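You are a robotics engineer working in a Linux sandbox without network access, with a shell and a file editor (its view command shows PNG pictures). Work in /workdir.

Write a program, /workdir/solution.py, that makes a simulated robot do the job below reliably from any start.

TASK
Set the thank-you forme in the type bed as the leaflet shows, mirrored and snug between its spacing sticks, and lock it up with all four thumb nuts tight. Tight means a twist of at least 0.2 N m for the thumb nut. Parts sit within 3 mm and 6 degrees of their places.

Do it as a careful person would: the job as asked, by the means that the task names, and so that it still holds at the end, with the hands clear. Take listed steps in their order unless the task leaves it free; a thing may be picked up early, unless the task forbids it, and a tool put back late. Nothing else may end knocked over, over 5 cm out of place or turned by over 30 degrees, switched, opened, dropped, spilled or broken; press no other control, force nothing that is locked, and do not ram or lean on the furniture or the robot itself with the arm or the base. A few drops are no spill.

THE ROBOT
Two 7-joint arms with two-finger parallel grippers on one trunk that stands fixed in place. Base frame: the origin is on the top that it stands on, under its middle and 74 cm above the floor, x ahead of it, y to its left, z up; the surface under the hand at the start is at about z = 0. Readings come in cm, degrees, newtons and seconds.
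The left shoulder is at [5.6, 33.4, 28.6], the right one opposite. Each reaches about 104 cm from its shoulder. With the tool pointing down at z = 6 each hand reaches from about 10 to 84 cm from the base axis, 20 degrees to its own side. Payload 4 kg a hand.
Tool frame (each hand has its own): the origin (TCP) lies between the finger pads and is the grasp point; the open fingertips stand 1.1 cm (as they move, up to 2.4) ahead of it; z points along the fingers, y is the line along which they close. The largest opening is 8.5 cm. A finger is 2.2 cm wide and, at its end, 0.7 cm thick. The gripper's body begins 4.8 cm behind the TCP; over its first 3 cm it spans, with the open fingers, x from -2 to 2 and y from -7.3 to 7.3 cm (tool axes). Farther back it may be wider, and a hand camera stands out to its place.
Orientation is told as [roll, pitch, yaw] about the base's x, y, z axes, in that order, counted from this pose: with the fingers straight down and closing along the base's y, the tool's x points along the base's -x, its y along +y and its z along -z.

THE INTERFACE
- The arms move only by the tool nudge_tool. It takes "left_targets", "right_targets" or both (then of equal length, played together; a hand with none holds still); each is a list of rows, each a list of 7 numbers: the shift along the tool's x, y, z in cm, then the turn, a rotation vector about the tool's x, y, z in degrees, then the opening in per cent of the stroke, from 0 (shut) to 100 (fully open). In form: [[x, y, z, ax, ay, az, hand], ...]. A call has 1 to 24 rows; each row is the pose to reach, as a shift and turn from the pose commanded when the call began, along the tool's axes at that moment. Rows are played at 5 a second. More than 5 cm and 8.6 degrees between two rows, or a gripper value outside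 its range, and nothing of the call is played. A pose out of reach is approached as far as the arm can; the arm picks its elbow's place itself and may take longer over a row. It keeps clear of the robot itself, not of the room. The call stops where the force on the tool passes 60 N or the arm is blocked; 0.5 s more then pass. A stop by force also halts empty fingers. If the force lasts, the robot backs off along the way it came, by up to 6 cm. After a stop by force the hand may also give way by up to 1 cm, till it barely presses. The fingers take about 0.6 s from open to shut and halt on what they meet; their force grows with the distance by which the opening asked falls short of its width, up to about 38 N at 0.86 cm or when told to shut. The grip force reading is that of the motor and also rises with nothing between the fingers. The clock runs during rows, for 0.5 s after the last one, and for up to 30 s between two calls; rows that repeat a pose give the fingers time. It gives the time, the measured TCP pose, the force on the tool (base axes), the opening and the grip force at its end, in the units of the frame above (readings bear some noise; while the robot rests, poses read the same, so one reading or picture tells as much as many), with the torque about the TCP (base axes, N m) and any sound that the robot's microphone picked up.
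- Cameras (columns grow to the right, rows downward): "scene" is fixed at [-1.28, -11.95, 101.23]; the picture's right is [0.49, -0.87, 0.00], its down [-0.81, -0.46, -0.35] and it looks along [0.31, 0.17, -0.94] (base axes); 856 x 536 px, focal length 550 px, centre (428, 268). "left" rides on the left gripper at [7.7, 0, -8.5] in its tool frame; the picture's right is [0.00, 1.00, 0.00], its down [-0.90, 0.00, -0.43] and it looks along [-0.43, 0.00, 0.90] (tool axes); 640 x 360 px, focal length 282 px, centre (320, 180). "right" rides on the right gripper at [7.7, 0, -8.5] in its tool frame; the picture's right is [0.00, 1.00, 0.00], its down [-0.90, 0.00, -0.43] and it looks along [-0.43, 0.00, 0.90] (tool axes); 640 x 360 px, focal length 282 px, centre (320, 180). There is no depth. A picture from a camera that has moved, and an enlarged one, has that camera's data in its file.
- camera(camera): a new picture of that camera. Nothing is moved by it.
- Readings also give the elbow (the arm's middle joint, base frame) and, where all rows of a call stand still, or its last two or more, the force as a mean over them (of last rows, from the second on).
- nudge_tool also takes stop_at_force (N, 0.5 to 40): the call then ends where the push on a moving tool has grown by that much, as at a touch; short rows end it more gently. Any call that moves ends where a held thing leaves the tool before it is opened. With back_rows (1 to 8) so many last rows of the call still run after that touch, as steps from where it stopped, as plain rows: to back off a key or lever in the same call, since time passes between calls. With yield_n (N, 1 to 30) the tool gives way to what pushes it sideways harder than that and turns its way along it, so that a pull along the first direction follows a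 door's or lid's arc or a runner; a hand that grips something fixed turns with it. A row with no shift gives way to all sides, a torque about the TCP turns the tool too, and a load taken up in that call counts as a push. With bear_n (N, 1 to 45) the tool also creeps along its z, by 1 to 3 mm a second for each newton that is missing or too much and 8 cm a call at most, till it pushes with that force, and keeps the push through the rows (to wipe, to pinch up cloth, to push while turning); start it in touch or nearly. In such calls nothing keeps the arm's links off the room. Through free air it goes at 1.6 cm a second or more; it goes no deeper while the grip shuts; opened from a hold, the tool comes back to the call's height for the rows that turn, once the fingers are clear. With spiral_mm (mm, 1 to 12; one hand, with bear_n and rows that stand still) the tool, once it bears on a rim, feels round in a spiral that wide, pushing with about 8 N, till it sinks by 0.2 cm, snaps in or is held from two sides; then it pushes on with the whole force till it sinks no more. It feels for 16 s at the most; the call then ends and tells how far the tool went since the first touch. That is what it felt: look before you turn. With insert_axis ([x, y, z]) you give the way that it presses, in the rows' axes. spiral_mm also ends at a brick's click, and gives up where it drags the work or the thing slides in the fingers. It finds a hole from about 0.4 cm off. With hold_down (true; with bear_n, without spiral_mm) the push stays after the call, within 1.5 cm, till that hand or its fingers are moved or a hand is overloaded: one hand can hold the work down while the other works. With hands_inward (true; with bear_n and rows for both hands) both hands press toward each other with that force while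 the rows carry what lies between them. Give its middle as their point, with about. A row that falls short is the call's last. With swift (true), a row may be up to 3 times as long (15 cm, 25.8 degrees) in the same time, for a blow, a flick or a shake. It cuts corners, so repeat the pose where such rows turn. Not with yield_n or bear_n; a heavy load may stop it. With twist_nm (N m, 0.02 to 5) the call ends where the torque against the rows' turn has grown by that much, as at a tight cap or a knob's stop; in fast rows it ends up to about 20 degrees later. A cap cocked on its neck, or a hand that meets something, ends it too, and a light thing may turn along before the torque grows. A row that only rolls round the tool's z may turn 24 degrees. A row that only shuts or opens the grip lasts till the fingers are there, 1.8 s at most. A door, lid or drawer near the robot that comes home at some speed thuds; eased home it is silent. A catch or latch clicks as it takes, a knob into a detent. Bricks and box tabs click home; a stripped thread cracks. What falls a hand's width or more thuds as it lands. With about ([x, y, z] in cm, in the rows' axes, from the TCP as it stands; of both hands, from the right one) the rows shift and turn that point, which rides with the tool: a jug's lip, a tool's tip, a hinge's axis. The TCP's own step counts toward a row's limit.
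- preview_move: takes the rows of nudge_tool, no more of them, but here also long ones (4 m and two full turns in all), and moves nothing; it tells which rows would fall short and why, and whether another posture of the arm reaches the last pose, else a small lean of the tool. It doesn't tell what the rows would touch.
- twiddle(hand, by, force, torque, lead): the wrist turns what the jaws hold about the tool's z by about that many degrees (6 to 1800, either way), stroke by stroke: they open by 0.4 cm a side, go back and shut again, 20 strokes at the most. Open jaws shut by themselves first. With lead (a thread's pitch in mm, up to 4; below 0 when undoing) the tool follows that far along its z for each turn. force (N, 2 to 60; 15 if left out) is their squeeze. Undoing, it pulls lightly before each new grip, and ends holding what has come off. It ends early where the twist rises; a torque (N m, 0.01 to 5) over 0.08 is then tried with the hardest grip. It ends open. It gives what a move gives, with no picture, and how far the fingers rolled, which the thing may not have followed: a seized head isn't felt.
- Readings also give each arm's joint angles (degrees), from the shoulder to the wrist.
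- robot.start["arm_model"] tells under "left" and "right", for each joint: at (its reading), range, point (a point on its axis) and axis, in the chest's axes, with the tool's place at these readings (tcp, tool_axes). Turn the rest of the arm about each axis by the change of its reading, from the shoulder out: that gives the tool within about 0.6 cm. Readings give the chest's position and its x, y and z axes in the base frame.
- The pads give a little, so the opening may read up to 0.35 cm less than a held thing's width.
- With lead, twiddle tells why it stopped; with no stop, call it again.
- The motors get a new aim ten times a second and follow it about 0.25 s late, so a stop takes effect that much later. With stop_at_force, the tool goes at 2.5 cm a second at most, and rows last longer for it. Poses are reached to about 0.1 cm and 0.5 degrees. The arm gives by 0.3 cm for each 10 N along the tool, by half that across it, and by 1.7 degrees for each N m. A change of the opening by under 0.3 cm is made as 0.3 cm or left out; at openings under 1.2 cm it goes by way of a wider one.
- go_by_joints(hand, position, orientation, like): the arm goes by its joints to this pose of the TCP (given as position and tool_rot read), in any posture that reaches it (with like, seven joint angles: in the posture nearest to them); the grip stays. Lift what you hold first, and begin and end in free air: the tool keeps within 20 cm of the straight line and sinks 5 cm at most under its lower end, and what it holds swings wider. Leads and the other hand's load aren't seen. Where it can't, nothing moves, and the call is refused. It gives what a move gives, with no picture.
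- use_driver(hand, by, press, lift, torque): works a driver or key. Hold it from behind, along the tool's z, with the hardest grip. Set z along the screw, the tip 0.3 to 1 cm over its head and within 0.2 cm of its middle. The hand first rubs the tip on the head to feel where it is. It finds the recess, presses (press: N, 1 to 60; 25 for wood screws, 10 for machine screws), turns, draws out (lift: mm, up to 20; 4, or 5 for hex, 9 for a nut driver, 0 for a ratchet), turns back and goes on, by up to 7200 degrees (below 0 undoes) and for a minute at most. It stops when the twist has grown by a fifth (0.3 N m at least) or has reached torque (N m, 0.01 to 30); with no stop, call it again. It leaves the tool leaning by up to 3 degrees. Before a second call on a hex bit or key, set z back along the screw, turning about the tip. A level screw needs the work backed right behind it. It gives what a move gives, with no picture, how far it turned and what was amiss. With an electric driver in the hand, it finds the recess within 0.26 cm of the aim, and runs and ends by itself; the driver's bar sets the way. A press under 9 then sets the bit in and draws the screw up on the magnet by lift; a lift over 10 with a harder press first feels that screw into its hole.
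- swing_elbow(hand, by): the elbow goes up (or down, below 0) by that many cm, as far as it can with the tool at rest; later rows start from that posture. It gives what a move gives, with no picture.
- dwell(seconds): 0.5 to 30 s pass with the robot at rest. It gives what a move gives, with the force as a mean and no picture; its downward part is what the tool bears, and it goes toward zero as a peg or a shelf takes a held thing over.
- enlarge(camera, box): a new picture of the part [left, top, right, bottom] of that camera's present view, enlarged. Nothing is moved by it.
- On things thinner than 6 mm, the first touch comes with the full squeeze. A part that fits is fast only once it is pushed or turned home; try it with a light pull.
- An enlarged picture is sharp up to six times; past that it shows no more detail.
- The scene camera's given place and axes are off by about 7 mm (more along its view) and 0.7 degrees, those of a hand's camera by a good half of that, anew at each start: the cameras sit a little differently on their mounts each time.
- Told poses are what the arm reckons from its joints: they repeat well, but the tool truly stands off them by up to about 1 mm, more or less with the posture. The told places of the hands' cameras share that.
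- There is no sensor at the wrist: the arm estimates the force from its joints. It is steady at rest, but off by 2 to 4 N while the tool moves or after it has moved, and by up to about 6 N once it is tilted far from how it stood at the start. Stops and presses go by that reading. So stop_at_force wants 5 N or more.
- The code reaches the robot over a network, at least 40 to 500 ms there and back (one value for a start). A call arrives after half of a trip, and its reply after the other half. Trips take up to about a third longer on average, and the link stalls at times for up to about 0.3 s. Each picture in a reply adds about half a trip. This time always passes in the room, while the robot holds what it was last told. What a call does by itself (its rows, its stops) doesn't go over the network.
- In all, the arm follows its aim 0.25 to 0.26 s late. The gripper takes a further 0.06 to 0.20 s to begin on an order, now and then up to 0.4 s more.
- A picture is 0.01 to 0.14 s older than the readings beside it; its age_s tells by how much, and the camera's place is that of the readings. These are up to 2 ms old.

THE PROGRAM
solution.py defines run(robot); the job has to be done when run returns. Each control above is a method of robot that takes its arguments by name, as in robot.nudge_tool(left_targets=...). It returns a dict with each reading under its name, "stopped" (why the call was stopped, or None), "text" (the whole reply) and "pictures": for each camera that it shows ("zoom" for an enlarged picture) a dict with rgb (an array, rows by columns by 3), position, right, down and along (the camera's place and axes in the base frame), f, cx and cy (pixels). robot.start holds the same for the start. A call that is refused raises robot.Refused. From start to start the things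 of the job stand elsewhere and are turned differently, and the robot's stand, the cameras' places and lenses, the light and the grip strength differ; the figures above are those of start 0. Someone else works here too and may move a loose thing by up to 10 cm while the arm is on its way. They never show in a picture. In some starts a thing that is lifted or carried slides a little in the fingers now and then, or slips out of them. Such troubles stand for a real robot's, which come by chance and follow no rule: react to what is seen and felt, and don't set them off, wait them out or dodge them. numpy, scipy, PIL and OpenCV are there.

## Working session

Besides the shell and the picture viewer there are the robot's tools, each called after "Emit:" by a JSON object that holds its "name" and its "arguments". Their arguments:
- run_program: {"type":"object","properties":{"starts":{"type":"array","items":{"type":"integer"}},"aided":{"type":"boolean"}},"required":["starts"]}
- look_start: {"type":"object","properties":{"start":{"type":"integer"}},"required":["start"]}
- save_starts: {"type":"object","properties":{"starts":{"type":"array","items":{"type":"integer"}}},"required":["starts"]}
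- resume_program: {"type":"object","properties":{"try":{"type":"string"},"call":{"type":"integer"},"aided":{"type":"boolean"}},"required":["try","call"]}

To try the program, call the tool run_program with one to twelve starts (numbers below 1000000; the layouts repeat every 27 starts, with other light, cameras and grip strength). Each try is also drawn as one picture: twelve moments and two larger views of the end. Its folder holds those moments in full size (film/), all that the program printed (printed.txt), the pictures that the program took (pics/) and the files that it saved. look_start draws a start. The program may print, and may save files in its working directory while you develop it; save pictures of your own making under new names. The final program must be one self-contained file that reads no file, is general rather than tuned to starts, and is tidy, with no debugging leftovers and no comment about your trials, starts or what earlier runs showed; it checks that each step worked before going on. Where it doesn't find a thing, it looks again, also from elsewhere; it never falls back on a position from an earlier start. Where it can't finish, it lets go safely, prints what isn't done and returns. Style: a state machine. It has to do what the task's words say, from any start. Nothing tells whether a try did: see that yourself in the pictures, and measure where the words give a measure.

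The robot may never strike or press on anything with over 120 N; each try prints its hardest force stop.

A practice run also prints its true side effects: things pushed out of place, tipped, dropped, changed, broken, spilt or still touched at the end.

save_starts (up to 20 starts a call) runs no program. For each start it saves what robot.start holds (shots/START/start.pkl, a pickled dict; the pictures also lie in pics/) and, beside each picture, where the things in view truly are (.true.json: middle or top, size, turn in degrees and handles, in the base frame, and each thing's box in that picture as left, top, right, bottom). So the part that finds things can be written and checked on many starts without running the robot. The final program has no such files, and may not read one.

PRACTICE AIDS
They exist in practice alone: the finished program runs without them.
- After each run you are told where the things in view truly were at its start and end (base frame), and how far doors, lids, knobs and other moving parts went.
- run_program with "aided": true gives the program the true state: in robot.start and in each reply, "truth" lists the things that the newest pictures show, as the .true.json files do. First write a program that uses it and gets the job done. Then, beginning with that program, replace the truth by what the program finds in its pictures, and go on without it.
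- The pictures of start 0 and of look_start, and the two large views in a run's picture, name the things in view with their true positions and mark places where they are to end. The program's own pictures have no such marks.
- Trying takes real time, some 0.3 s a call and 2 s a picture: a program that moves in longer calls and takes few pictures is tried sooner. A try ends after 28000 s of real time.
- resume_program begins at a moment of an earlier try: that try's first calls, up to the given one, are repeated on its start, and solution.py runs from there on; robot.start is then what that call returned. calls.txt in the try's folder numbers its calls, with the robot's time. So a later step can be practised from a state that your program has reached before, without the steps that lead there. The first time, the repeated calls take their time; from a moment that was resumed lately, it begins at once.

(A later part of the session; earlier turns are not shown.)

View /workdir/v/a.png

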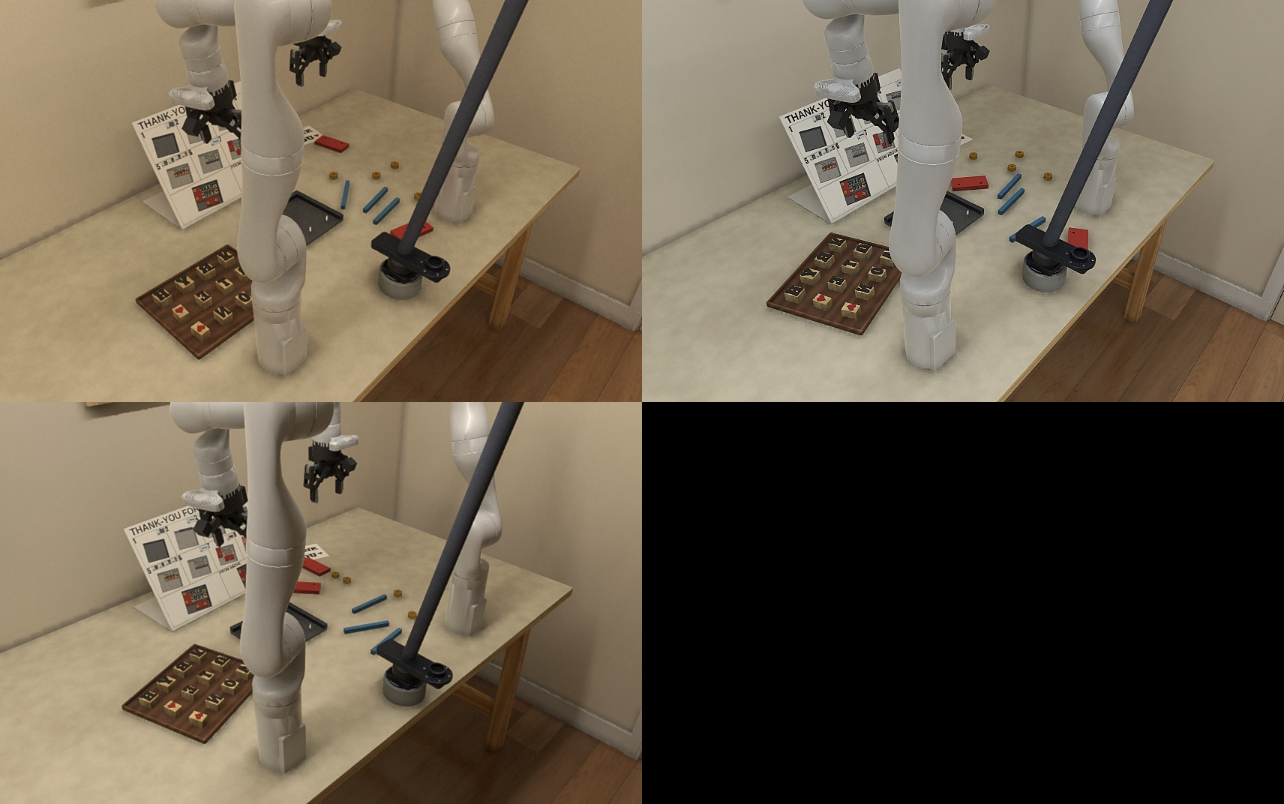

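```bash
cd /workdir/dev; ls; wc -l p*.py; cat mk.sh; cat x7.py
```

```text
cal0.npy
core.py
core_old.py
cs.py
cs2.py
dry.py
dry.sh
e.py
e1.py
e2.py
e3.py
e4.py
e5.py
e6.py
e7.py
ed.py
ex.py
exv.py
hooks.py
hooks_run.py
hooks_survey.py
lay.pkl
lay.py
lib0.py
m1.py
m2.py
m3.py
mc1.py
mc2.py
mc3.py
meas.py
mk.sh
mkinj.py
mkres.py
mont.py
old12
old13
old14
old19
old21
p1_model.py
p2_vision.py
p3_arm.py
p4_job.py
rl.py
sil13.pkl
sl.sh
slides.py
sm.py
t1.py
t10.py
t11.py
t12.py
t13.py
t14.py
t15.py
t16.py
t17.py
t18.py
t19.py
t2.py
t3.py
t4.py
t5.py
t6.py
t7.py
t8.py
t9.py
tq.py
tq2.py
why.py
x1.py
x2.py
x3.py
x4.py
x5.py
x6.py
x7.py
x_inj.py
x_res.py
  338 p1_model.py
  370 p2_vision.py
  294 p3_arm.py
  896 p4_job.py
 1898 total
cd /workdir/dev; cat p1_model.py p2_vision.py p3_arm.py p4_job.py > core.py
if [ "$1" = final ]; then cp core.py ../solution.py; else cat core.py hooks.py hooks_run.py $@ > ../solution.py; fi
python3 -c "import ast;ast.parse(open('/workdir/solution.py').read())"

def _fc(self):
    for x in (25,8,-9):
        try:
            self.look_at(apply(self.bed,(x,-8,4)),34); v=self.arm.look(); _log(' leafview',v.n)
        except Trouble as e: _log(' leafview none',e)
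    return None
Job.find_case=_fc
_fl=find_leaflet
def find_leaflet(view,bed):
    r=_fl(view,bed); _pickle.dump((view,bed,r),open('leaf%d.pkl'%_N[0],'wb')); return r
```

```bash
cd /workdir/dev; cat p1_model.py p2_vision.py
```

```text
"""Sets the thank-you forme in the type bed and locks it up.

The hand cameras are calibrated on the bed. The parts are then found by colour and glyph and
put in one by one in the leaflet's order. Lengths are in cm, angles in degrees, and poses are
4 x 4 matrices. The bed's frame lies on the table under the inner corner of its two fences,
with x along the lines of type and y from the head of the forme to its foot.
"""
from contextlib import suppress
from dataclasses import dataclass, field
from itertools import chain, islice, product

import cv2
import numpy as np
from numpy.linalg import inv, norm
from scipy.ndimage import gaussian_filter1d
from scipy.spatial.transform import Rotation


class Trouble(Exception):
    """A step did not go as planned."""


# ---------------------------------------------------------------- poses

def shift(x=0.0, y=0.0, z=0.0):
    pose = np.eye(4)
    pose[:3, 3] = x, y, z
    return pose


def turn(x=0.0, y=0.0, z=0.0):
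    pose = np.eye(4)
    pose[:3, :3] = cv2.Rodrigues(np.radians([float(x), float(y), float(z)]))[0]
    return pose


def motion(six):
    return shift(*six[:3]) @ turn(*six[3:6])


def moved(pose, six):
    """The pose shifted, and turned about its own origin, along the base's axes."""
    return shift(*pose[:3, 3]) @ motion(six) @ shift(*-pose[:3, 3]) @ pose


def raised(pose, height):
    return shift(z=height) @ pose


def between(a, b):
    """The shift and rotation vector from pose a to pose b, in a's axes."""
    step = inv(a) @ b
    return np.r_[step[:3, 3], Rotation.from_matrix(step[:3, :3]).as_rotvec(degrees=True)]


def apply(pose, points):
    return np.asarray(points, float) @ pose[:3, :3].T + pose[:3, 3]


def unit(vector):
    return vector / (norm(vector) + 1e-12)


def heading(vector):
    return np.degrees(np.arctan2(vector[1], vector[0]))


def wrap(angle):
    return (angle + 180) % 360 - 180


def apart(a, b):
    """The level distance between two poses."""
    return norm(a[:2, 3] - b[:2, 3])


def box_distance(points, pose, size):
    """Signed distances of points from a box."""
    out = np.abs(apply(inv(pose), points)) - np.asarray(size) / 2
    return norm(np.maximum(out, 0), axis=-1) + np.minimum(out.max(axis=-1), 0)


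def levels(points, boxes):
    """The top of the highest upright box under each point, or else the table."""
    top = np.zeros(np.shape(points)[:-1])
    for pose, size in boxes:
        over = np.all(np.abs(apply(inv(pose), points)[..., :2]) < np.divide(size[:2], 2) - 0.15, axis=-1)
        top = np.maximum(top, over * (pose[2, 3] + size[2] / 2))
    return top


# ---------------------------------------------------------------- the parts

PLATE_Z, FENCE_Z, STUD_Z, CASE_Z = 1.0, 2.19, 3.5, 0.5
BED_X, BED_Y, FENCE = 18.6, 16.085, 1.385
BED_MIDDLE = np.array([(BED_X - FENCE) / 2, (BED_Y - FENCE) / 2, PLATE_Z])
STUDS = [(16.81, 2.1), (16.81, 8.5), (9.71, 14.26), (3.31, 14.26)]
BAR_HOLES = [(-3.2, 1.2), (3.2, 1.2)]
SORT_DEPTH, SORT_HEIGHT, RELIEF = 3.4, 2.3, 0.3
NUT_RIM = 0.27        # the middle of a nut's knurled rim, over the middle of the nut
LINES = [["T", "H", "A", "N", "K"], ["heart", "Y", "O", "U", "heart"]]

# Each sort's width, and its glyph's outline and counter as x,y pairs in tenths of a millimetre.
GLYPHS = {
    "T": (2.3, "-99,-149 99,-149 99,-60 56,-60 56,-91 38,-91 38,89 55,89 55,149 -55,149 -55,89 "
               "-38,89 -38,-91 -56,-91 -56,-60 -99,-60"),
    "H": (2.8, "-123,-149 -8,-149 -8,-89 -23,-89 -23,-27 23,-27 23,-89 8,-89 8,-149 123,-149 "
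               "123,-89 108,-89 108,89 123,89 123,149 8,149 8,89 23,89 23,23 -23,23 -23,89 -8,89 "
               "-8,149 -123,149 -123,89 -108,89 -108,-89 -123,-89"),
    "A": (2.7, "-54,-149 55,-149 106,89 119,89 119,149 1,149 1,89 19,89 14,53 -31,53 -36,89 "
               "-17,89 -17,149 -119,149 -119,89 -106,89|-9,-66 -24,13 7,13"),
    "N": (2.5, "-108,-149 -24,-149 43,12 43,-89 32,-89 32,-149 108,-149 108,-89 95,-89 95,149 "
               "31,149 -43,-30 -43,89 -32,89 -32,149 -108,149 -108,89 -96,89 -96,-89 -108,-89"),
    "K": (2.6, "-113,-149 -7,-149 -7,-89 -20,-89 -20,-32 25,-89 9,-89 9,-149 113,-149 113,-89 "
               "99,-89 51,-32 101,89 113,89 113,149 39,149 -7,28 -20,45 -20,89 -7,89 -7,149 "
               "-113,149 -113,89 -99,89 -99,-89 -113,-89"),
    "Y": (2.95, "-131,-149 2,-149 2,-89 -9,-89 14,-32 36,-89 26,-89 26,-149 131,-149 131,-89 "
                "117,-89 49,46 49,89 66,89 66,149 -65,149 -65,89 -48,89 -48,46 -118,-89 -131,-89"),
    "O": (2.4, "0,-150 32,-145 60,-131 82,-104 96,-68 103,-24 103,24 96,68 82,104 60,131 32,145 "
               "0,150 -32,145 -60,131 -82,104 -96,68 -103,24 -103,-24 -96,-68 -82,-104 -60,-131 "
               "-32,-145|0,-85 -14,-79 -20,-62 -20,62 -14,79 0,85 14,79 20,62 20,-62 14,-79"),
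    "U": (3.25, "-146,-149 -3,-149 -3,-89 -18,-89 -18,68 -10,82 6,86 22,82 30,68 30,-89 14,-89 "
                "14,-149 146,-149 146,-89 127,-89 126,56 114,97 94,123 57,142 0,149 -50,143 "
                "-90,125 -113,97 -126,56 -127,-89 -146,-89"),
    "E": (2.2, "-93,-149 92,-149 92,-37 33,-37 33,-92 -3,-92 -3,-24 22,-24 22,17 -3,17 -3,87 "
               "33,87 33,28 92,28 92,149 -93,149 -93,89 -80,89 -80,-89 -93,-89"),
    "R": (3.05, "-136,-149 47,-149 78,-141 104,-121 119,-89 120,-48 109,-15 80,10 106,21 118,49 "
                "119,89 135,89 135,149 26,149 23,38 11,24 -19,20 -19,89 3,89 3,149 -136,149 "
                "-136,89 -119,89 -119,-89 -136,-89|-20,-91 -20,-24 8,-24 22,-36 22,-80 10,-91"),
    "heart": (2.15, "0,-66 19,-87 42,-95 65,-89 83,-73 92,-44 89,-22 78,-1 17,64 0,96 -17,64 "
                    "-78,-1 -89,-22 -92,-44 -83,-73 -65,-89 -42,-95 -19,-87"),
}

# Weights on log R, G, B whose sum falls on leaving a surface of that colour.
RED, BLUE, BRASS = (1, -1, 0), (-1, 0, 1), (0, 1, -1)
WOOD, DARK, STEEL = (-0.3, 1.6, -1), (0, -1, 0), (-1, 0, 1)


def rectangle(x, y):
    return np.array([(-x, -y), (x, -y), (x, y), (-x, y)]) / 2


def circle(radius, centre=(0, 0), corners=20):
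    angles = np.arange(corners) * 2 * np.pi / corners
    return np.c_[np.cos(angles), np.sin(angles)] * radius / np.cos(np.pi / corners) + centre


def edge(a, b, face, other_face, outward, contrast, pitch):
    """Sample rows of an edge that shows when just one of its two faces is toward the camera."""
    a, b = np.array(a, float), np.array(b, float)
    count = max(1, round(norm(b - a) / pitch))
    return [(a + (b - a) * (k + 0.5) / count, (b - a) / norm(b - a), face, other_face, outward,
             contrast) for k in range(count)]


def walls(outline):
    """The ends and the outward normal of each side of an anticlockwise outline."""
    return [(a, b, np.array([b[1] - a[1], a[0] - b[0], 0]) / norm(b - a))
            for a, b in zip(outline, np.roll(outline, -1, axis=0))]


def prism(outline, low, high, contrast, pitch, uprights=True):
    """The edges that can make up the silhouette of an extruded outline."""
    up = np.array([0, 0, 1.0])
    rows, sides = [], walls(outline)
    for k, (a, b, wall) in enumerate(sides):
        rows += edge((*a, high), (*b, high), up, wall, wall + up, contrast, pitch)
        rows += edge((*a, low), (*b, low), -up, wall, wall - up, contrast, pitch)
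        if uprights:
            before = sides[k - 1][2]
            rows += edge((*a, low), (*a, high), before, wall, before + wall, contrast, pitch)
    return rows


def hole(centre, radius, z):
    return [row for a, b, wall in walls(circle(radius, centre))
            for row in edge((*a, z), (*b, z), (0, 0, z), (0, 0, 0), wall, (-1, 0, 0), 1)]


def solid(outline, low, high):
    return np.array([(*corner, z) for corner in outline for z in (low, high)])


@dataclass(eq=False)
class Shape:
    """A kind of part, with the edges to fit in pictures and the convex pieces of its own colour."""
    name: str
    kind: str
    size: np.ndarray
    edges: np.ndarray
    solids: tuple = ()
    glyph: tuple = ()

    def __post_init__(self):
        self.size, self.edges = np.array(self.size, float), np.array(self.edges, float)
        self.corners = np.array(list(product((-0.5, 0.5), repeat=3))) * self.size
        self.solids = self.solids or (self.corners,)
        lattice = np.array(list(product(*(np.linspace(-side / 2, side / 2, 2 + int(side)) for side in self.size))))
        self.body = np.vstack(self.solids) if self.kind == "nut" else lattice
        self.boxes = [self.size - (0, 0, 2 * RELIEF), self.size - (0.3, 0.4, 0)] if self.glyph else [self.size]


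def sort_shape(name):
    width, text = GLYPHS[name]
    glyph = tuple(np.array([pair.split(",") for pair in ring.split()], float) / 100
                  for ring in text.split("|"))
    top = SORT_HEIGHT / 2
    block = rectangle(width, SORT_DEPTH), -top, top - RELIEF
    rows = prism(*block, WOOD, 0.25)
    for ring in glyph:
        rows += prism(ring, top - RELIEF, top, RED if name == "heart" else DARK, 0.15, False)
    return Shape(name, "sort", (width, SORT_DEPTH, SORT_HEIGHT), rows, (solid(*block),), glyph)


def bed_shape():
    size = np.array([BED_X + FENCE, BED_Y + FENCE, 2 * PLATE_Z])
    rows = []
    for a, b, wall in walls(rectangle(*size[:2]) + BED_MIDDLE[:2]):
        z = FENCE_Z if wall.sum() < 0 else PLATE_Z
        rows += edge((*a, z), (*b, z), (0, 0, 1), (0, 0, 0), wall, STEEL, 0.4)
    return Shape("bed", "bed", size, rows)


BED = bed_shape()
SORTS = {name: sort_shape(name) for name in GLYPHS}
STICK = Shape("spacing stick", "stick", (13, 1.2, 1.4),
              prism(rectangle(13, 1.2), -0.7, 0.7, BLUE, 0.15))
BAR = Shape("lock bar", "bar", (10.4, 5, 1.3),
            prism(rectangle(10.4, 5), -0.65, 0.65, RED, 0.3)
            + [row for centre in BAR_HOLES for row in hole(centre, 0.33, 0.65)])
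NUT = Shape("thumb nut", "nut", (2.5, 2.5, 1.6),
            prism(circle(1.265, corners=48), -0.26, 0.78, BRASS, 0.3) + hole((0, 0), 0.283, 0.8),
            (solid(circle(1.25), -0.26, 0.8), solid(circle(0.69), -0.8, -0.26)))
CASE = Shape("type case", "case", (26.4, 23.4, 2 * CASE_Z), prism(rectangle(26.4, 23.4), 0, 1.3, RED, 0.6))

# The leaflet leans back on its stand. The middles of its pictures are given from the middle of its foot.
LEAFLET_SIZE, LEAFLET_LEAN = (42, 29.7), 30
LEAFLET_PICTURES = [*product((-15, -5, 5, 15), [0], (13, 21.8)), (-10, 0, 4.8), (10, 0, 4.8)]

# The bed's fences, studs and plate and the case's floor and rim, as boxes: pose, size.
BED_BOXES = [(shift(BED_MIDDLE[0], -FENCE / 2), (BED.size[0], FENCE, 2 * FENCE_Z)),
             (shift(-FENCE / 2, BED_MIDDLE[1]), (FENCE, BED.size[1], 2 * FENCE_Z)),
             *((shift(*stud), (0.6, 0.6, 2 * STUD_Z)) for stud in STUDS),
             (shift(*BED_MIDDLE[:2]), BED.size)]
CASE_BOXES = [(shift(), CASE.size), *((shift(x), (0.6, 23.4, 2.8)) for x in (-12.9, 12.9)),
              *((shift(0, y), (26.4, 0.6, 2.8)) for y in (-11.4, 11.4))]


@dataclass(eq=False)
class Thing:
    shape: Shape
    pose: np.ndarray
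    quality: float = 0.0

    @property
    def foot(self):
        """The level of its lowest point."""
        return apply(self.pose, self.shape.body)[:, 2].min()

    @property
    def upright(self):
        return self.pose[2, 2] > 0.999

    def surroundings(self):
        return apply(self.pose, self.shape.corners * (1 + 1.6 / self.shape.size))


@dataclass(eq=False)
class Slot:
    """A part's place in the bed's frame."""
    label: str
    shape: Shape
    pose: np.ndarray
    filled: bool = False
    seated: bool = False
    tight: bool = False
    doubted: bool = False
    tries: int = 0
    failed_grips: list = field(default_factory=list)

    @property
    def done(self):
        return self.filled and (self.tight or self.shape is not NUT)


def leaflet_slots():
    """The places of all parts, in the order of the leaflet's steps."""
    slots, y = [], 0.0
    for number, line in enumerate(LINES + [[]], 1):
        slots.append(Slot(f"spacing stick {number}", STICK,
                          shift(*(STICK.size / 2 + (0, y, PLATE_Z)))))
        x, y = 0.0, y + STICK.size[1]
        for name in line:
            shape = SORTS[name]
            slots.append(Slot(f"{name} in line {number}", shape,
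                              shift(*(shape.size / 2 + (x, y, PLATE_Z)))))
            x += shape.size[0]
        y += SORT_DEPTH
    for label, studs, yaw in (("side", STUDS[:2], -90), ("foot", STUDS[2:], 0)):
        over_studs = shift(*np.mean(studs, axis=0), PLATE_Z + BAR.size[2] / 2)
        slots.append(Slot(f"{label} lock bar", BAR,
                          over_studs @ turn(z=yaw) @ shift(y=-BAR_HOLES[0][1])))
    for number, stud in enumerate(STUDS, 1):
        slots.append(Slot(f"thumb nut {number}", NUT,
                          shift(*stud, PLATE_Z + BAR.size[2] + NUT.size[2] / 2)))
    return slots


# ---------------------------------------------------------------- the hand

DOWN = turn(y=180)
CAMERA = shift(7.7, 0, -8.5) @ turn(y=-25.5) @ turn(z=90)
PICTURE, FOCAL = np.array([640, 360]), 282
STROKE = 8.5


def fingertip(gap):
    """How far the fingertips stand ahead of the TCP at this opening."""
    return np.sqrt(5.75 ** 2 - (gap / 2 - 0.55) ** 2) - 3.32


def finger_hulls(gap):
    """Corner points of the convex pieces of both fingers, in the tool's frame."""
    y, z = gap / 2, fingertip(gap)
    pieces = [[(1.1, y, z), (1.1, y + 0.75, z), (1.1, y, z - 3.8), (1.1, y + 0.75, z - 3.8)],
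              [(0.8, y + 0.7, z - 1.6), (1.4, y, z - 3.8), (1.4, y + 2.6, z - 3.8)],
              [(2, y, z - 3.8), (2, y + 2.8, z - 3.8), (2, 0, -6), (2, 7.3, -6)]]
    return [np.array([(front * x, side * y, z) for x, y, z in piece for front in (-1, 1)])
            for piece in pieces for side in (-1, 1)]


def finger_points(gap):
    """Points on the outsides of both fingers, which thicken toward the hand, in the tool's frame."""
    return [(x, side * (gap / 2 + out), fingertip(gap) - up)
            for x in np.linspace(-1.2, 1.2, 6) for side in (-1, 1)
            for out, up in [(0, 0)] + [(0.72 + 0.45 * up, up) for up in np.arange(0, 3.1, 0.25)]]


# ---------------------------------------------------------------- seeing

GOOD_FIT, FAIR_FIT = 0.6, 0.5


class View:
    """A picture with its camera's pose. The fingers of a hand, open by gap, are left out of it."""

    def __init__(self, picture, gap=None, mount_error=np.eye(4), table_colour=None):
        told = shift(*picture["position"])
        told[:3, :3] = np.transpose([picture["right"], picture["down"], picture["along"]])
        self.pose = told @ mount_error
        self.f = picture["f"]
        self.centre = np.array([picture["cx"], picture["cy"]]) - 0.5
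        self.rgb = np.asarray(picture["rgb"], np.float32)
        self.log_colour = np.log(cv2.GaussianBlur(self.rgb, (0, 0), 0.8) + 4)
        self.table_colour = table_colour
        self.clear = np.pad(np.ones(np.subtract(self.rgb.shape[:2], 4), np.uint8), 2)
        for hull in () if gap is None else finger_hulls(gap - 0.1):
            corners = self.pixels(apply(inv(CAMERA @ mount_error), hull))
< truncated lines 359-420 >
... self.mask(kind) & (1 - self.covered(known))
        mask = cv2.morphologyEx(mask, cv2.MORPH_OPEN, np.ones((3, 3), np.uint8))
        for contour in cv2.findContours(mask, cv2.RETR_EXTERNAL, cv2.CHAIN_APPROX_NONE)[0]:
            outline = self.ground(contour[:, 0], z)[:, :2].astype(np.float32)
            centre, (length, width), yaw = cv2.minAreaRect(outline)
            if width > length:
                length, width, yaw = width, length, yaw + 90
            if cv2.contourArea(outline) > max(1.5, 0.45 * length * width):
                yield shift(*centre, z) @ turn(z=yaw), length, width


def sample(image, pixels):
    pixels = np.clip(pixels, -9, 9999).astype(np.float32)
    return cv2.remap(image, pixels[..., 0], pixels[..., 1], cv2.INTER_LINEAR)


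def find_edges(shape, view, local, reach):
    """Looks across each visible edge of a shape, posed in the camera's frame, for its image.

    Returns the edge points, the pixels found, the normals there, whether an edge was
    found at all, and the picture's scale in pixels to the cm."""
    points, along, face, other_face, outward, contrast = shape.edges.transpose(1, 0, 2)
    sight = inv(local)[:3, 3] - points
    pixels = view.pixels(apply(local, points))
    shown = ((sight * face).sum(1) > 0) != ((sight * other_face).sum(1) > 0)
    shown &= sample(view.clear, pixels[None])[0] > 0
    if shown.sum() < 12:
        return None
    points, pixels = points[shown], pixels[shown]
    tangent = view.pixels(apply(local, points + 0.01 * along[shown])) - pixels
    tangent /= norm(tangent, axis=1, keepdims=True) + 1e-12
    normal = tangent[:, ::-1] * (1, -1)
    outside = view.pixels(apply(local, points + 0.01 * outward[shown])) - pixels
    normal *= np.sign((normal * outside).sum(1))[:, None]

    scale = view.f / np.median(apply(local, points)[:, 2])
    radius = np.clip(reach * scale, 2.5, 60)
    steps = np.arange(-radius - 3, radius + 3.1, 0.5)
    across = pixels[:, None] + normal[:, None] * steps[:, None]
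    profile = np.mean([sample(view.rgb, across + k * tangent[:, None]) for k in (-1, 0, 1)], axis=0)
    slope = gaussian_filter1d(profile, 1.6, axis=1, order=1)
    fall = -(gaussian_filter1d(np.log(profile + 8), 2, axis=1, order=1)
             * contrast[shown, None]).sum(2) * sample(view.clear, across)
    gate = np.clip(2 * fall / (np.abs(fall).max(1, keepdims=True) + 1e-6), 0, 1)
    score = norm(slope, axis=2) * gate
    best = np.argmax((score * np.exp(-0.5 * (steps / radius) ** 2))[:, 5:-5], axis=1) + 5
    rows = np.arange(len(best))
    before, peak, after = (score[rows, best + k] for k in (-1, 0, 1))
    fine = np.clip((after - before) / np.maximum(2 * (2 * peak - before - after), 1e-6), -1, 1)
    found = pixels + normal * (steps[best] + 0.5 * fine)[:, None]
    return points, found, normal, (fall[rows, best] > 0.012) & (peak > 0.8), scale


def fit_edges(shape, views, local_pose, spread, reach):
    """Finds the x for which the shape at local_pose(x, view) best meets the pictures' edges.

    spread is how far each part of x is expected to be from zero. Also returns the share of
    the edges that are met."""
    spread = np.asarray(spread, float)
    x = np.zeros(len(spread))
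    for radius in np.geomspace(reach, 0.06, 6):
        marks = [(view, find_edges(shape, view, local_pose(x, view), radius)) for view in views]
        marks = [(view, *mark) for view, mark in marks if mark]
        if not marks:
            return x, 0.0

        def misses(guess):
            return np.concatenate([
                ((view.pixels(apply(local_pose(guess, view), points)) - found) * normal).sum(1)
                for view, points, found, normal, _, _ in marks])

        real = np.concatenate([mark[4] for mark in marks])
        scale = np.mean([mark[5] for mark in marks])
        for _ in range(4):
            miss = misses(x)
            slopes = np.transpose([(misses(x + step) - miss) * 1e3 for step in np.diag(spread) / 1e3])
            weight = real / (1 + (miss / max(0.6, radius * scale / 3)) ** 2) * 60 * len(marks) / len(miss)
            weighted = slopes.T * weight
            x = x - spread * np.linalg.solve(weighted @ slopes + np.eye(len(x)),
                                             weighted @ miss + x / spread)
    return x, float(np.mean(real / (1 + (misses(x) / max(1.2, 0.045 * scale)) ** 4)))


LYING = (1, 1, 0.02, 0.05, 0.05, 10)


def fit(shape, pose, views, spread=LYING, reach=0.5):
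    """The thing of this shape that the views show near the given pose."""
    x, quality = fit_edges(shape, views, lambda x, view: inv(view.pose) @ moved(pose, x), spread, reach)
    return Thing(shape, moved(pose, x), quality)


def best_fit(shape, poses, views, spread=LYING, reach=0.5):
    return max((fit(shape, pose, views, spread, reach) for pose in poses),
               key=lambda thing: thing.quality)


def find_bed(view):
    """The bed's pose, or None. Its studs, which stand out on the plate, tell which way it lies."""
    def stud_contrast(pose):
        patches = [apply(pose, np.add(list(product(np.linspace(-0.6, 0.6, 9), repeat=2)), stud)
                         @ np.eye(2, 3) + (0, 0, STUD_Z - 0.8)) for stud in STUDS]
        return np.median([sample(spots, view.project(patch)[None]).max() for patch in patches])

    spots = cv2.morphologyEx(view.log_colour[..., 2], cv2.MORPH_TOPHAT, np.ones((11, 11)))
    for pose, length, width in view.blobs("bed", PLATE_Z):
        if 17 < length < 25 and 14 < width < 23:
            beds = [fit(BED, pose @ turn(z=yaw) @ shift(*-BED_MIDDLE), [view],
                        (2, 2, 0.5, 0.4, 0.4, 10), 1.5) for yaw in range(0, 360, 90)]
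            poses = [bed.pose for bed in beds if bed.quality > GOOD_FIT]
            best = max(poses, key=stud_contrast, default=None)
            if best is not None and stud_contrast(best) > 0.2:
                return shift(*best[:2, 3]) @ turn(z=heading(best[:, 0]))
    return None


def find_leaflet(view, bed):
    """The leaflet's pose in the bed's frame, from the borders of its pictures, and the share of them seen."""
    seen = fit(BED, bed, [view], (2, 2, 0.02, 0.05, 0.05, 1), 2.5)
    bed = seen.pose if seen.quality > GOOD_FIT else bed
    ring = circle(1, corners=12) @ [(3.5, 0, 0), (0, 0, 2.9)]
    points = np.array([[np.add(middle, ring * scale * (1.15 if middle[2] < 10 else 1))
                        for middle in LEAFLET_PICTURES] for scale in (0.8, 1.25)]).reshape(2, -1, 3)
    green = cv2.GaussianBlur(view.log_colour[..., 1], (0, 0), 1.5)

    def borders(pose):
        inside, outside = sample(green, view.project(apply(bed @ pose, points)))
        return np.mean(np.tanh(5 * (outside - inside)) * (inside * outside > 0))

    leans = [turn(z=yaw) @ turn(x=LEAFLET_LEAN) for yaw in range(-12, 13, 2)]
    best = max((shift(x, y) @ lean for x, y, lean in product(np.arange(-10, 32, 0.7), np.arange(-24, 0, 0.6), leans)),
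               key=borders)
    return best, borders(best)


def lookalikes(shape, pose):
    """The pose, and the one that only a close fit tells from it: a stick on its side, a bar turned round."""
    return [pose] + [pose @ way for kind, way in (("stick", turn(x=90)), ("bar", turn(z=180))) if kind == shape.kind]


def find_plain_parts(view, floor):
    """The sticks, bars and nuts that lie flat. floor(pose) is the level that they lie on."""
    things = []
    for shape in (STICK, BAR, NUT):
        for pose, length, width in view.blobs(shape.kind, shape.size[2] / 2):
            if -1 < length - shape.size[0] < 2.2 and -0.6 < width - shape.size[1] < 2:
                pose[:3, 3] = view.ground(view.project(pose[:3, 3]), floor(pose) + pose[2, 3])
                things.append(best_fit(shape, lookalikes(shape, pose) if shape is BAR else [pose], [view]))
    return [thing for thing in things if thing.quality > GOOD_FIT]


def face_picture(shape, scale, parallax):
    """A sort's face, wood bright and glyph dark, at so many pixels to the cm.

    The top of the raised glyph appears shifted against the wood by the parallax."""
    size = np.floor(shape.size[:2] * scale).astype(int)
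    face = np.ones(size[::-1] * 4, np.float32)
    for offset in np.linspace(0, parallax, 3):
        cv2.fillPoly(face, [np.int32(((ring + offset) * scale + size / 2) * 4) for ring in shape.glyph], 0)
    return cv2.GaussianBlur(cv2.resize(face, tuple(size), interpolation=cv2.INTER_AREA), (0, 0), 0.6)


def match_glyphs(view, centre, radius, floor, scale=9):
    """Compares the view within a radius with the face of each sort, turned every way.

    For each place that looks like a sort, yields the rival matches there, the best first."""
    level = floor(shift(*centre[:2])) + SORT_HEIGHT - RELIEF
    ticks = np.arange(-radius - 2, radius + 2, 1 / scale)
    grid = np.stack([*np.meshgrid(ticks, ticks), np.zeros((len(ticks),) * 2)], -1)
    tone = cv2.GaussianBlur(view.log_colour @ np.float32(WOOD), (0, 0), 0.4 * view.f / view.pose[2, 3] / scale)
    wood = view.mask("pale").astype(np.float32)
    patch = np.ones((2 * scale,) * 2, np.uint8)
    matches = []
    for yaw in range(0, 360, 6):
        plane = shift(*centre[:2], level) @ turn(z=yaw)
        eye = apply(inv(plane), view.pose[:3, 3])
        pixels = view.pixels(apply(inv(view.pose) @ plane, grid))
        plan = sample(tone, pixels)
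        likely = ((cv2.blur(sample(wood, pixels), (3 * scale,) * 2) > 0.06)
                  & (cv2.morphologyEx(plan, cv2.MORPH_GRADIENT, patch) > 0.25)
                  & (cv2.erode(sample(view.clear, pixels), patch) > 0))
        for shape in SORTS.values() if likely.any() else ():
            face = face_picture(shape, scale, -RELIEF * eye[:2] / eye[2])
            score = cv2.matchTemplate(plan, face, cv2.TM_CCOEFF_NORMED)
            for row, column in np.argwhere((score > 0.65) & (score == cv2.dilate(score, None))):
                if likely[row + face.shape[0] // 2, column + face.shape[1] // 2]:
                    y, x = ticks[[row, column]] + (np.array(face.shape) - 1) / 2 / scale
                    matches.append(Thing(shape, plane @ shift(x, y), score[row, column]))
    matches.sort(key=lambda match: -match.quality)
    while matches:
        first, rivals = matches[0], {}
        for match in matches:
            if apart(match.pose, first.pose) < 1 and match.quality > first.quality - 0.12:
                rivals.setdefault((match.shape, match.pose[:3, 0] @ first.pose[:3, 0] > 0), match)
        matches = [match for match in matches if apart(match.pose, first.pose) > 2]
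        yield list(rivals.values())[:4]


def find_sorts(view, centre, radius, floor):
    """The sorts that stand face up within a radius, told apart by their glyphs."""
    things = []
    for rivals in match_glyphs(view, centre, radius, floor):
        fits = []
        for match in rivals:
            pose = match.pose.copy()
            base = floor(pose)
            pose[:3, 3] = view.ground(view.project(pose[:3, 3]), base + SORT_HEIGHT - RELIEF)
            pose[2, 3] = base + SORT_HEIGHT / 2
            thing = fit(match.shape, pose, [view], reach=0.15)
            thing.quality *= max(rival.quality for rival in rivals if rival.shape is match.shape)
            fits.append(thing)
        things.append(max(fits, key=lambda thing: thing.quality))
    return [thing for thing in things if thing.quality > FAIR_FIT
            and view.shows(apply(thing.pose, thing.shape.corners[1::2])).all()]


CUBE_TURNS = [turn(*vector) for vector in Rotation.create_group("O").as_rotvec(degrees=True)]


class Silhouettes:
    """Fits a part that may lie any way up to the patches of its colour in some views."""

    def __init__(self, shape, views, known, supports):
        self.shape, self.views, self.supports = shape, views, supports
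        self.random = np.random.default_rng(0)
        self.known = [view.paint(np.zeros_like(view.clear), known) for view in views]
        self.sure = [view.mask(shape.kind) for view in views]
        self.against = [view.clear & (1 - (sure | view.mask(f"maybe {shape.kind}")))
                        for view, sure in zip(views, self.sure)]

    def votes(self, pose):
        """How many more pixels are explained with the part at this pose, and how many change."""
        gained = changed = 0
        for view, known, sure, against in zip(self.views, self.known, self.sure, self.against):
            painted = view.paint(known.copy(), [Thing(self.shape, pose)])
            change = (painted ^ known) & (sure | against)
            count = cv2.countNonZero(change)
            gained += count - 2 * cv2.countNonZero(change & (painted ^ sure))
            changed += count
        return gained, changed

    def gap(self, pose):
        """How far the part floats over what it could rest on."""
        points = apply(pose, self.shape.body)
        return np.min(points[:, 2] - levels(points, self.supports))

    def score(self, pose):
        gained, gap = self.votes(pose)[0], self.gap(pose)
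        return gained - abs(gained) * (0.3 * max(-gap, 0) + 0.1 * np.clip(gap, 0, 0.6))

    def climb(self, pose, spread, steps):
        best = self.score(pose)
        for scale in np.geomspace(1, 0.05, steps):
            trial = moved(pose, self.random.normal(size=6) * spread * scale * (self.random.random(6) < 0.5))
            if self.random.random() < 0.3 and spread[2]:
                trial = raised(trial, -self.gap(trial))
            score = self.score(trial)
            if score > best:
                best, pose = score, trial
        return pose

    def thing(self, pose):
        gained, changed = self.votes(pose)
        return Thing(self.shape, pose, gained / max(changed, 500))

    def near(self, pose):
        """The part close to a known pose."""
        return self.thing(self.climb(pose, (0.4, 0.4, 0, 0, 0, 8), 200))

    def anywhere(self, pose):
        """The part within a few cm of a pose, turned any way."""
        for reach in (1.5, 0.5):
            poses = [self.climb(pose @ way, [reach] * 3 + [25 * reach] * 3, 200) for way in CUBE_TURNS]
            pose = max((self.climb(pose, [0.3] * 3 + [10] * 3, 300)
                        for pose in sorted(poses, key=self.score)[-4:]), key=self.score)
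        return self.thing(pose)

    def sharpened(self, pose):
        """A stick, bar or nut fitted to the edges near a rough pose: level, unless it fits better aslant."""
        shape = self.shape
        rim = shift(z=NUT_RIM if shape is NUT else 0)
        level = shift(*(pose @ rim)[:3, 3]) @ turn(z=heading(pose[:, 0])) @ inv(rim)
        flat = best_fit(shape, lookalikes(shape, level), self.views, (1, 1, 0.3, 0.02, 0.02, 10), 0.7)
        aslant = best_fit(shape, lookalikes(shape, pose), self.views, (0.3, 0.3, 0.5, 10, 10, 10), 0.4)
        if shape is NUT and self.gap(flat.pose) < -NUT_RIM:
            flat.pose = flat.pose @ rim @ turn(x=180) @ inv(rim)
        return flat if flat.quality > aslant.quality - 0.08 else aslant
```

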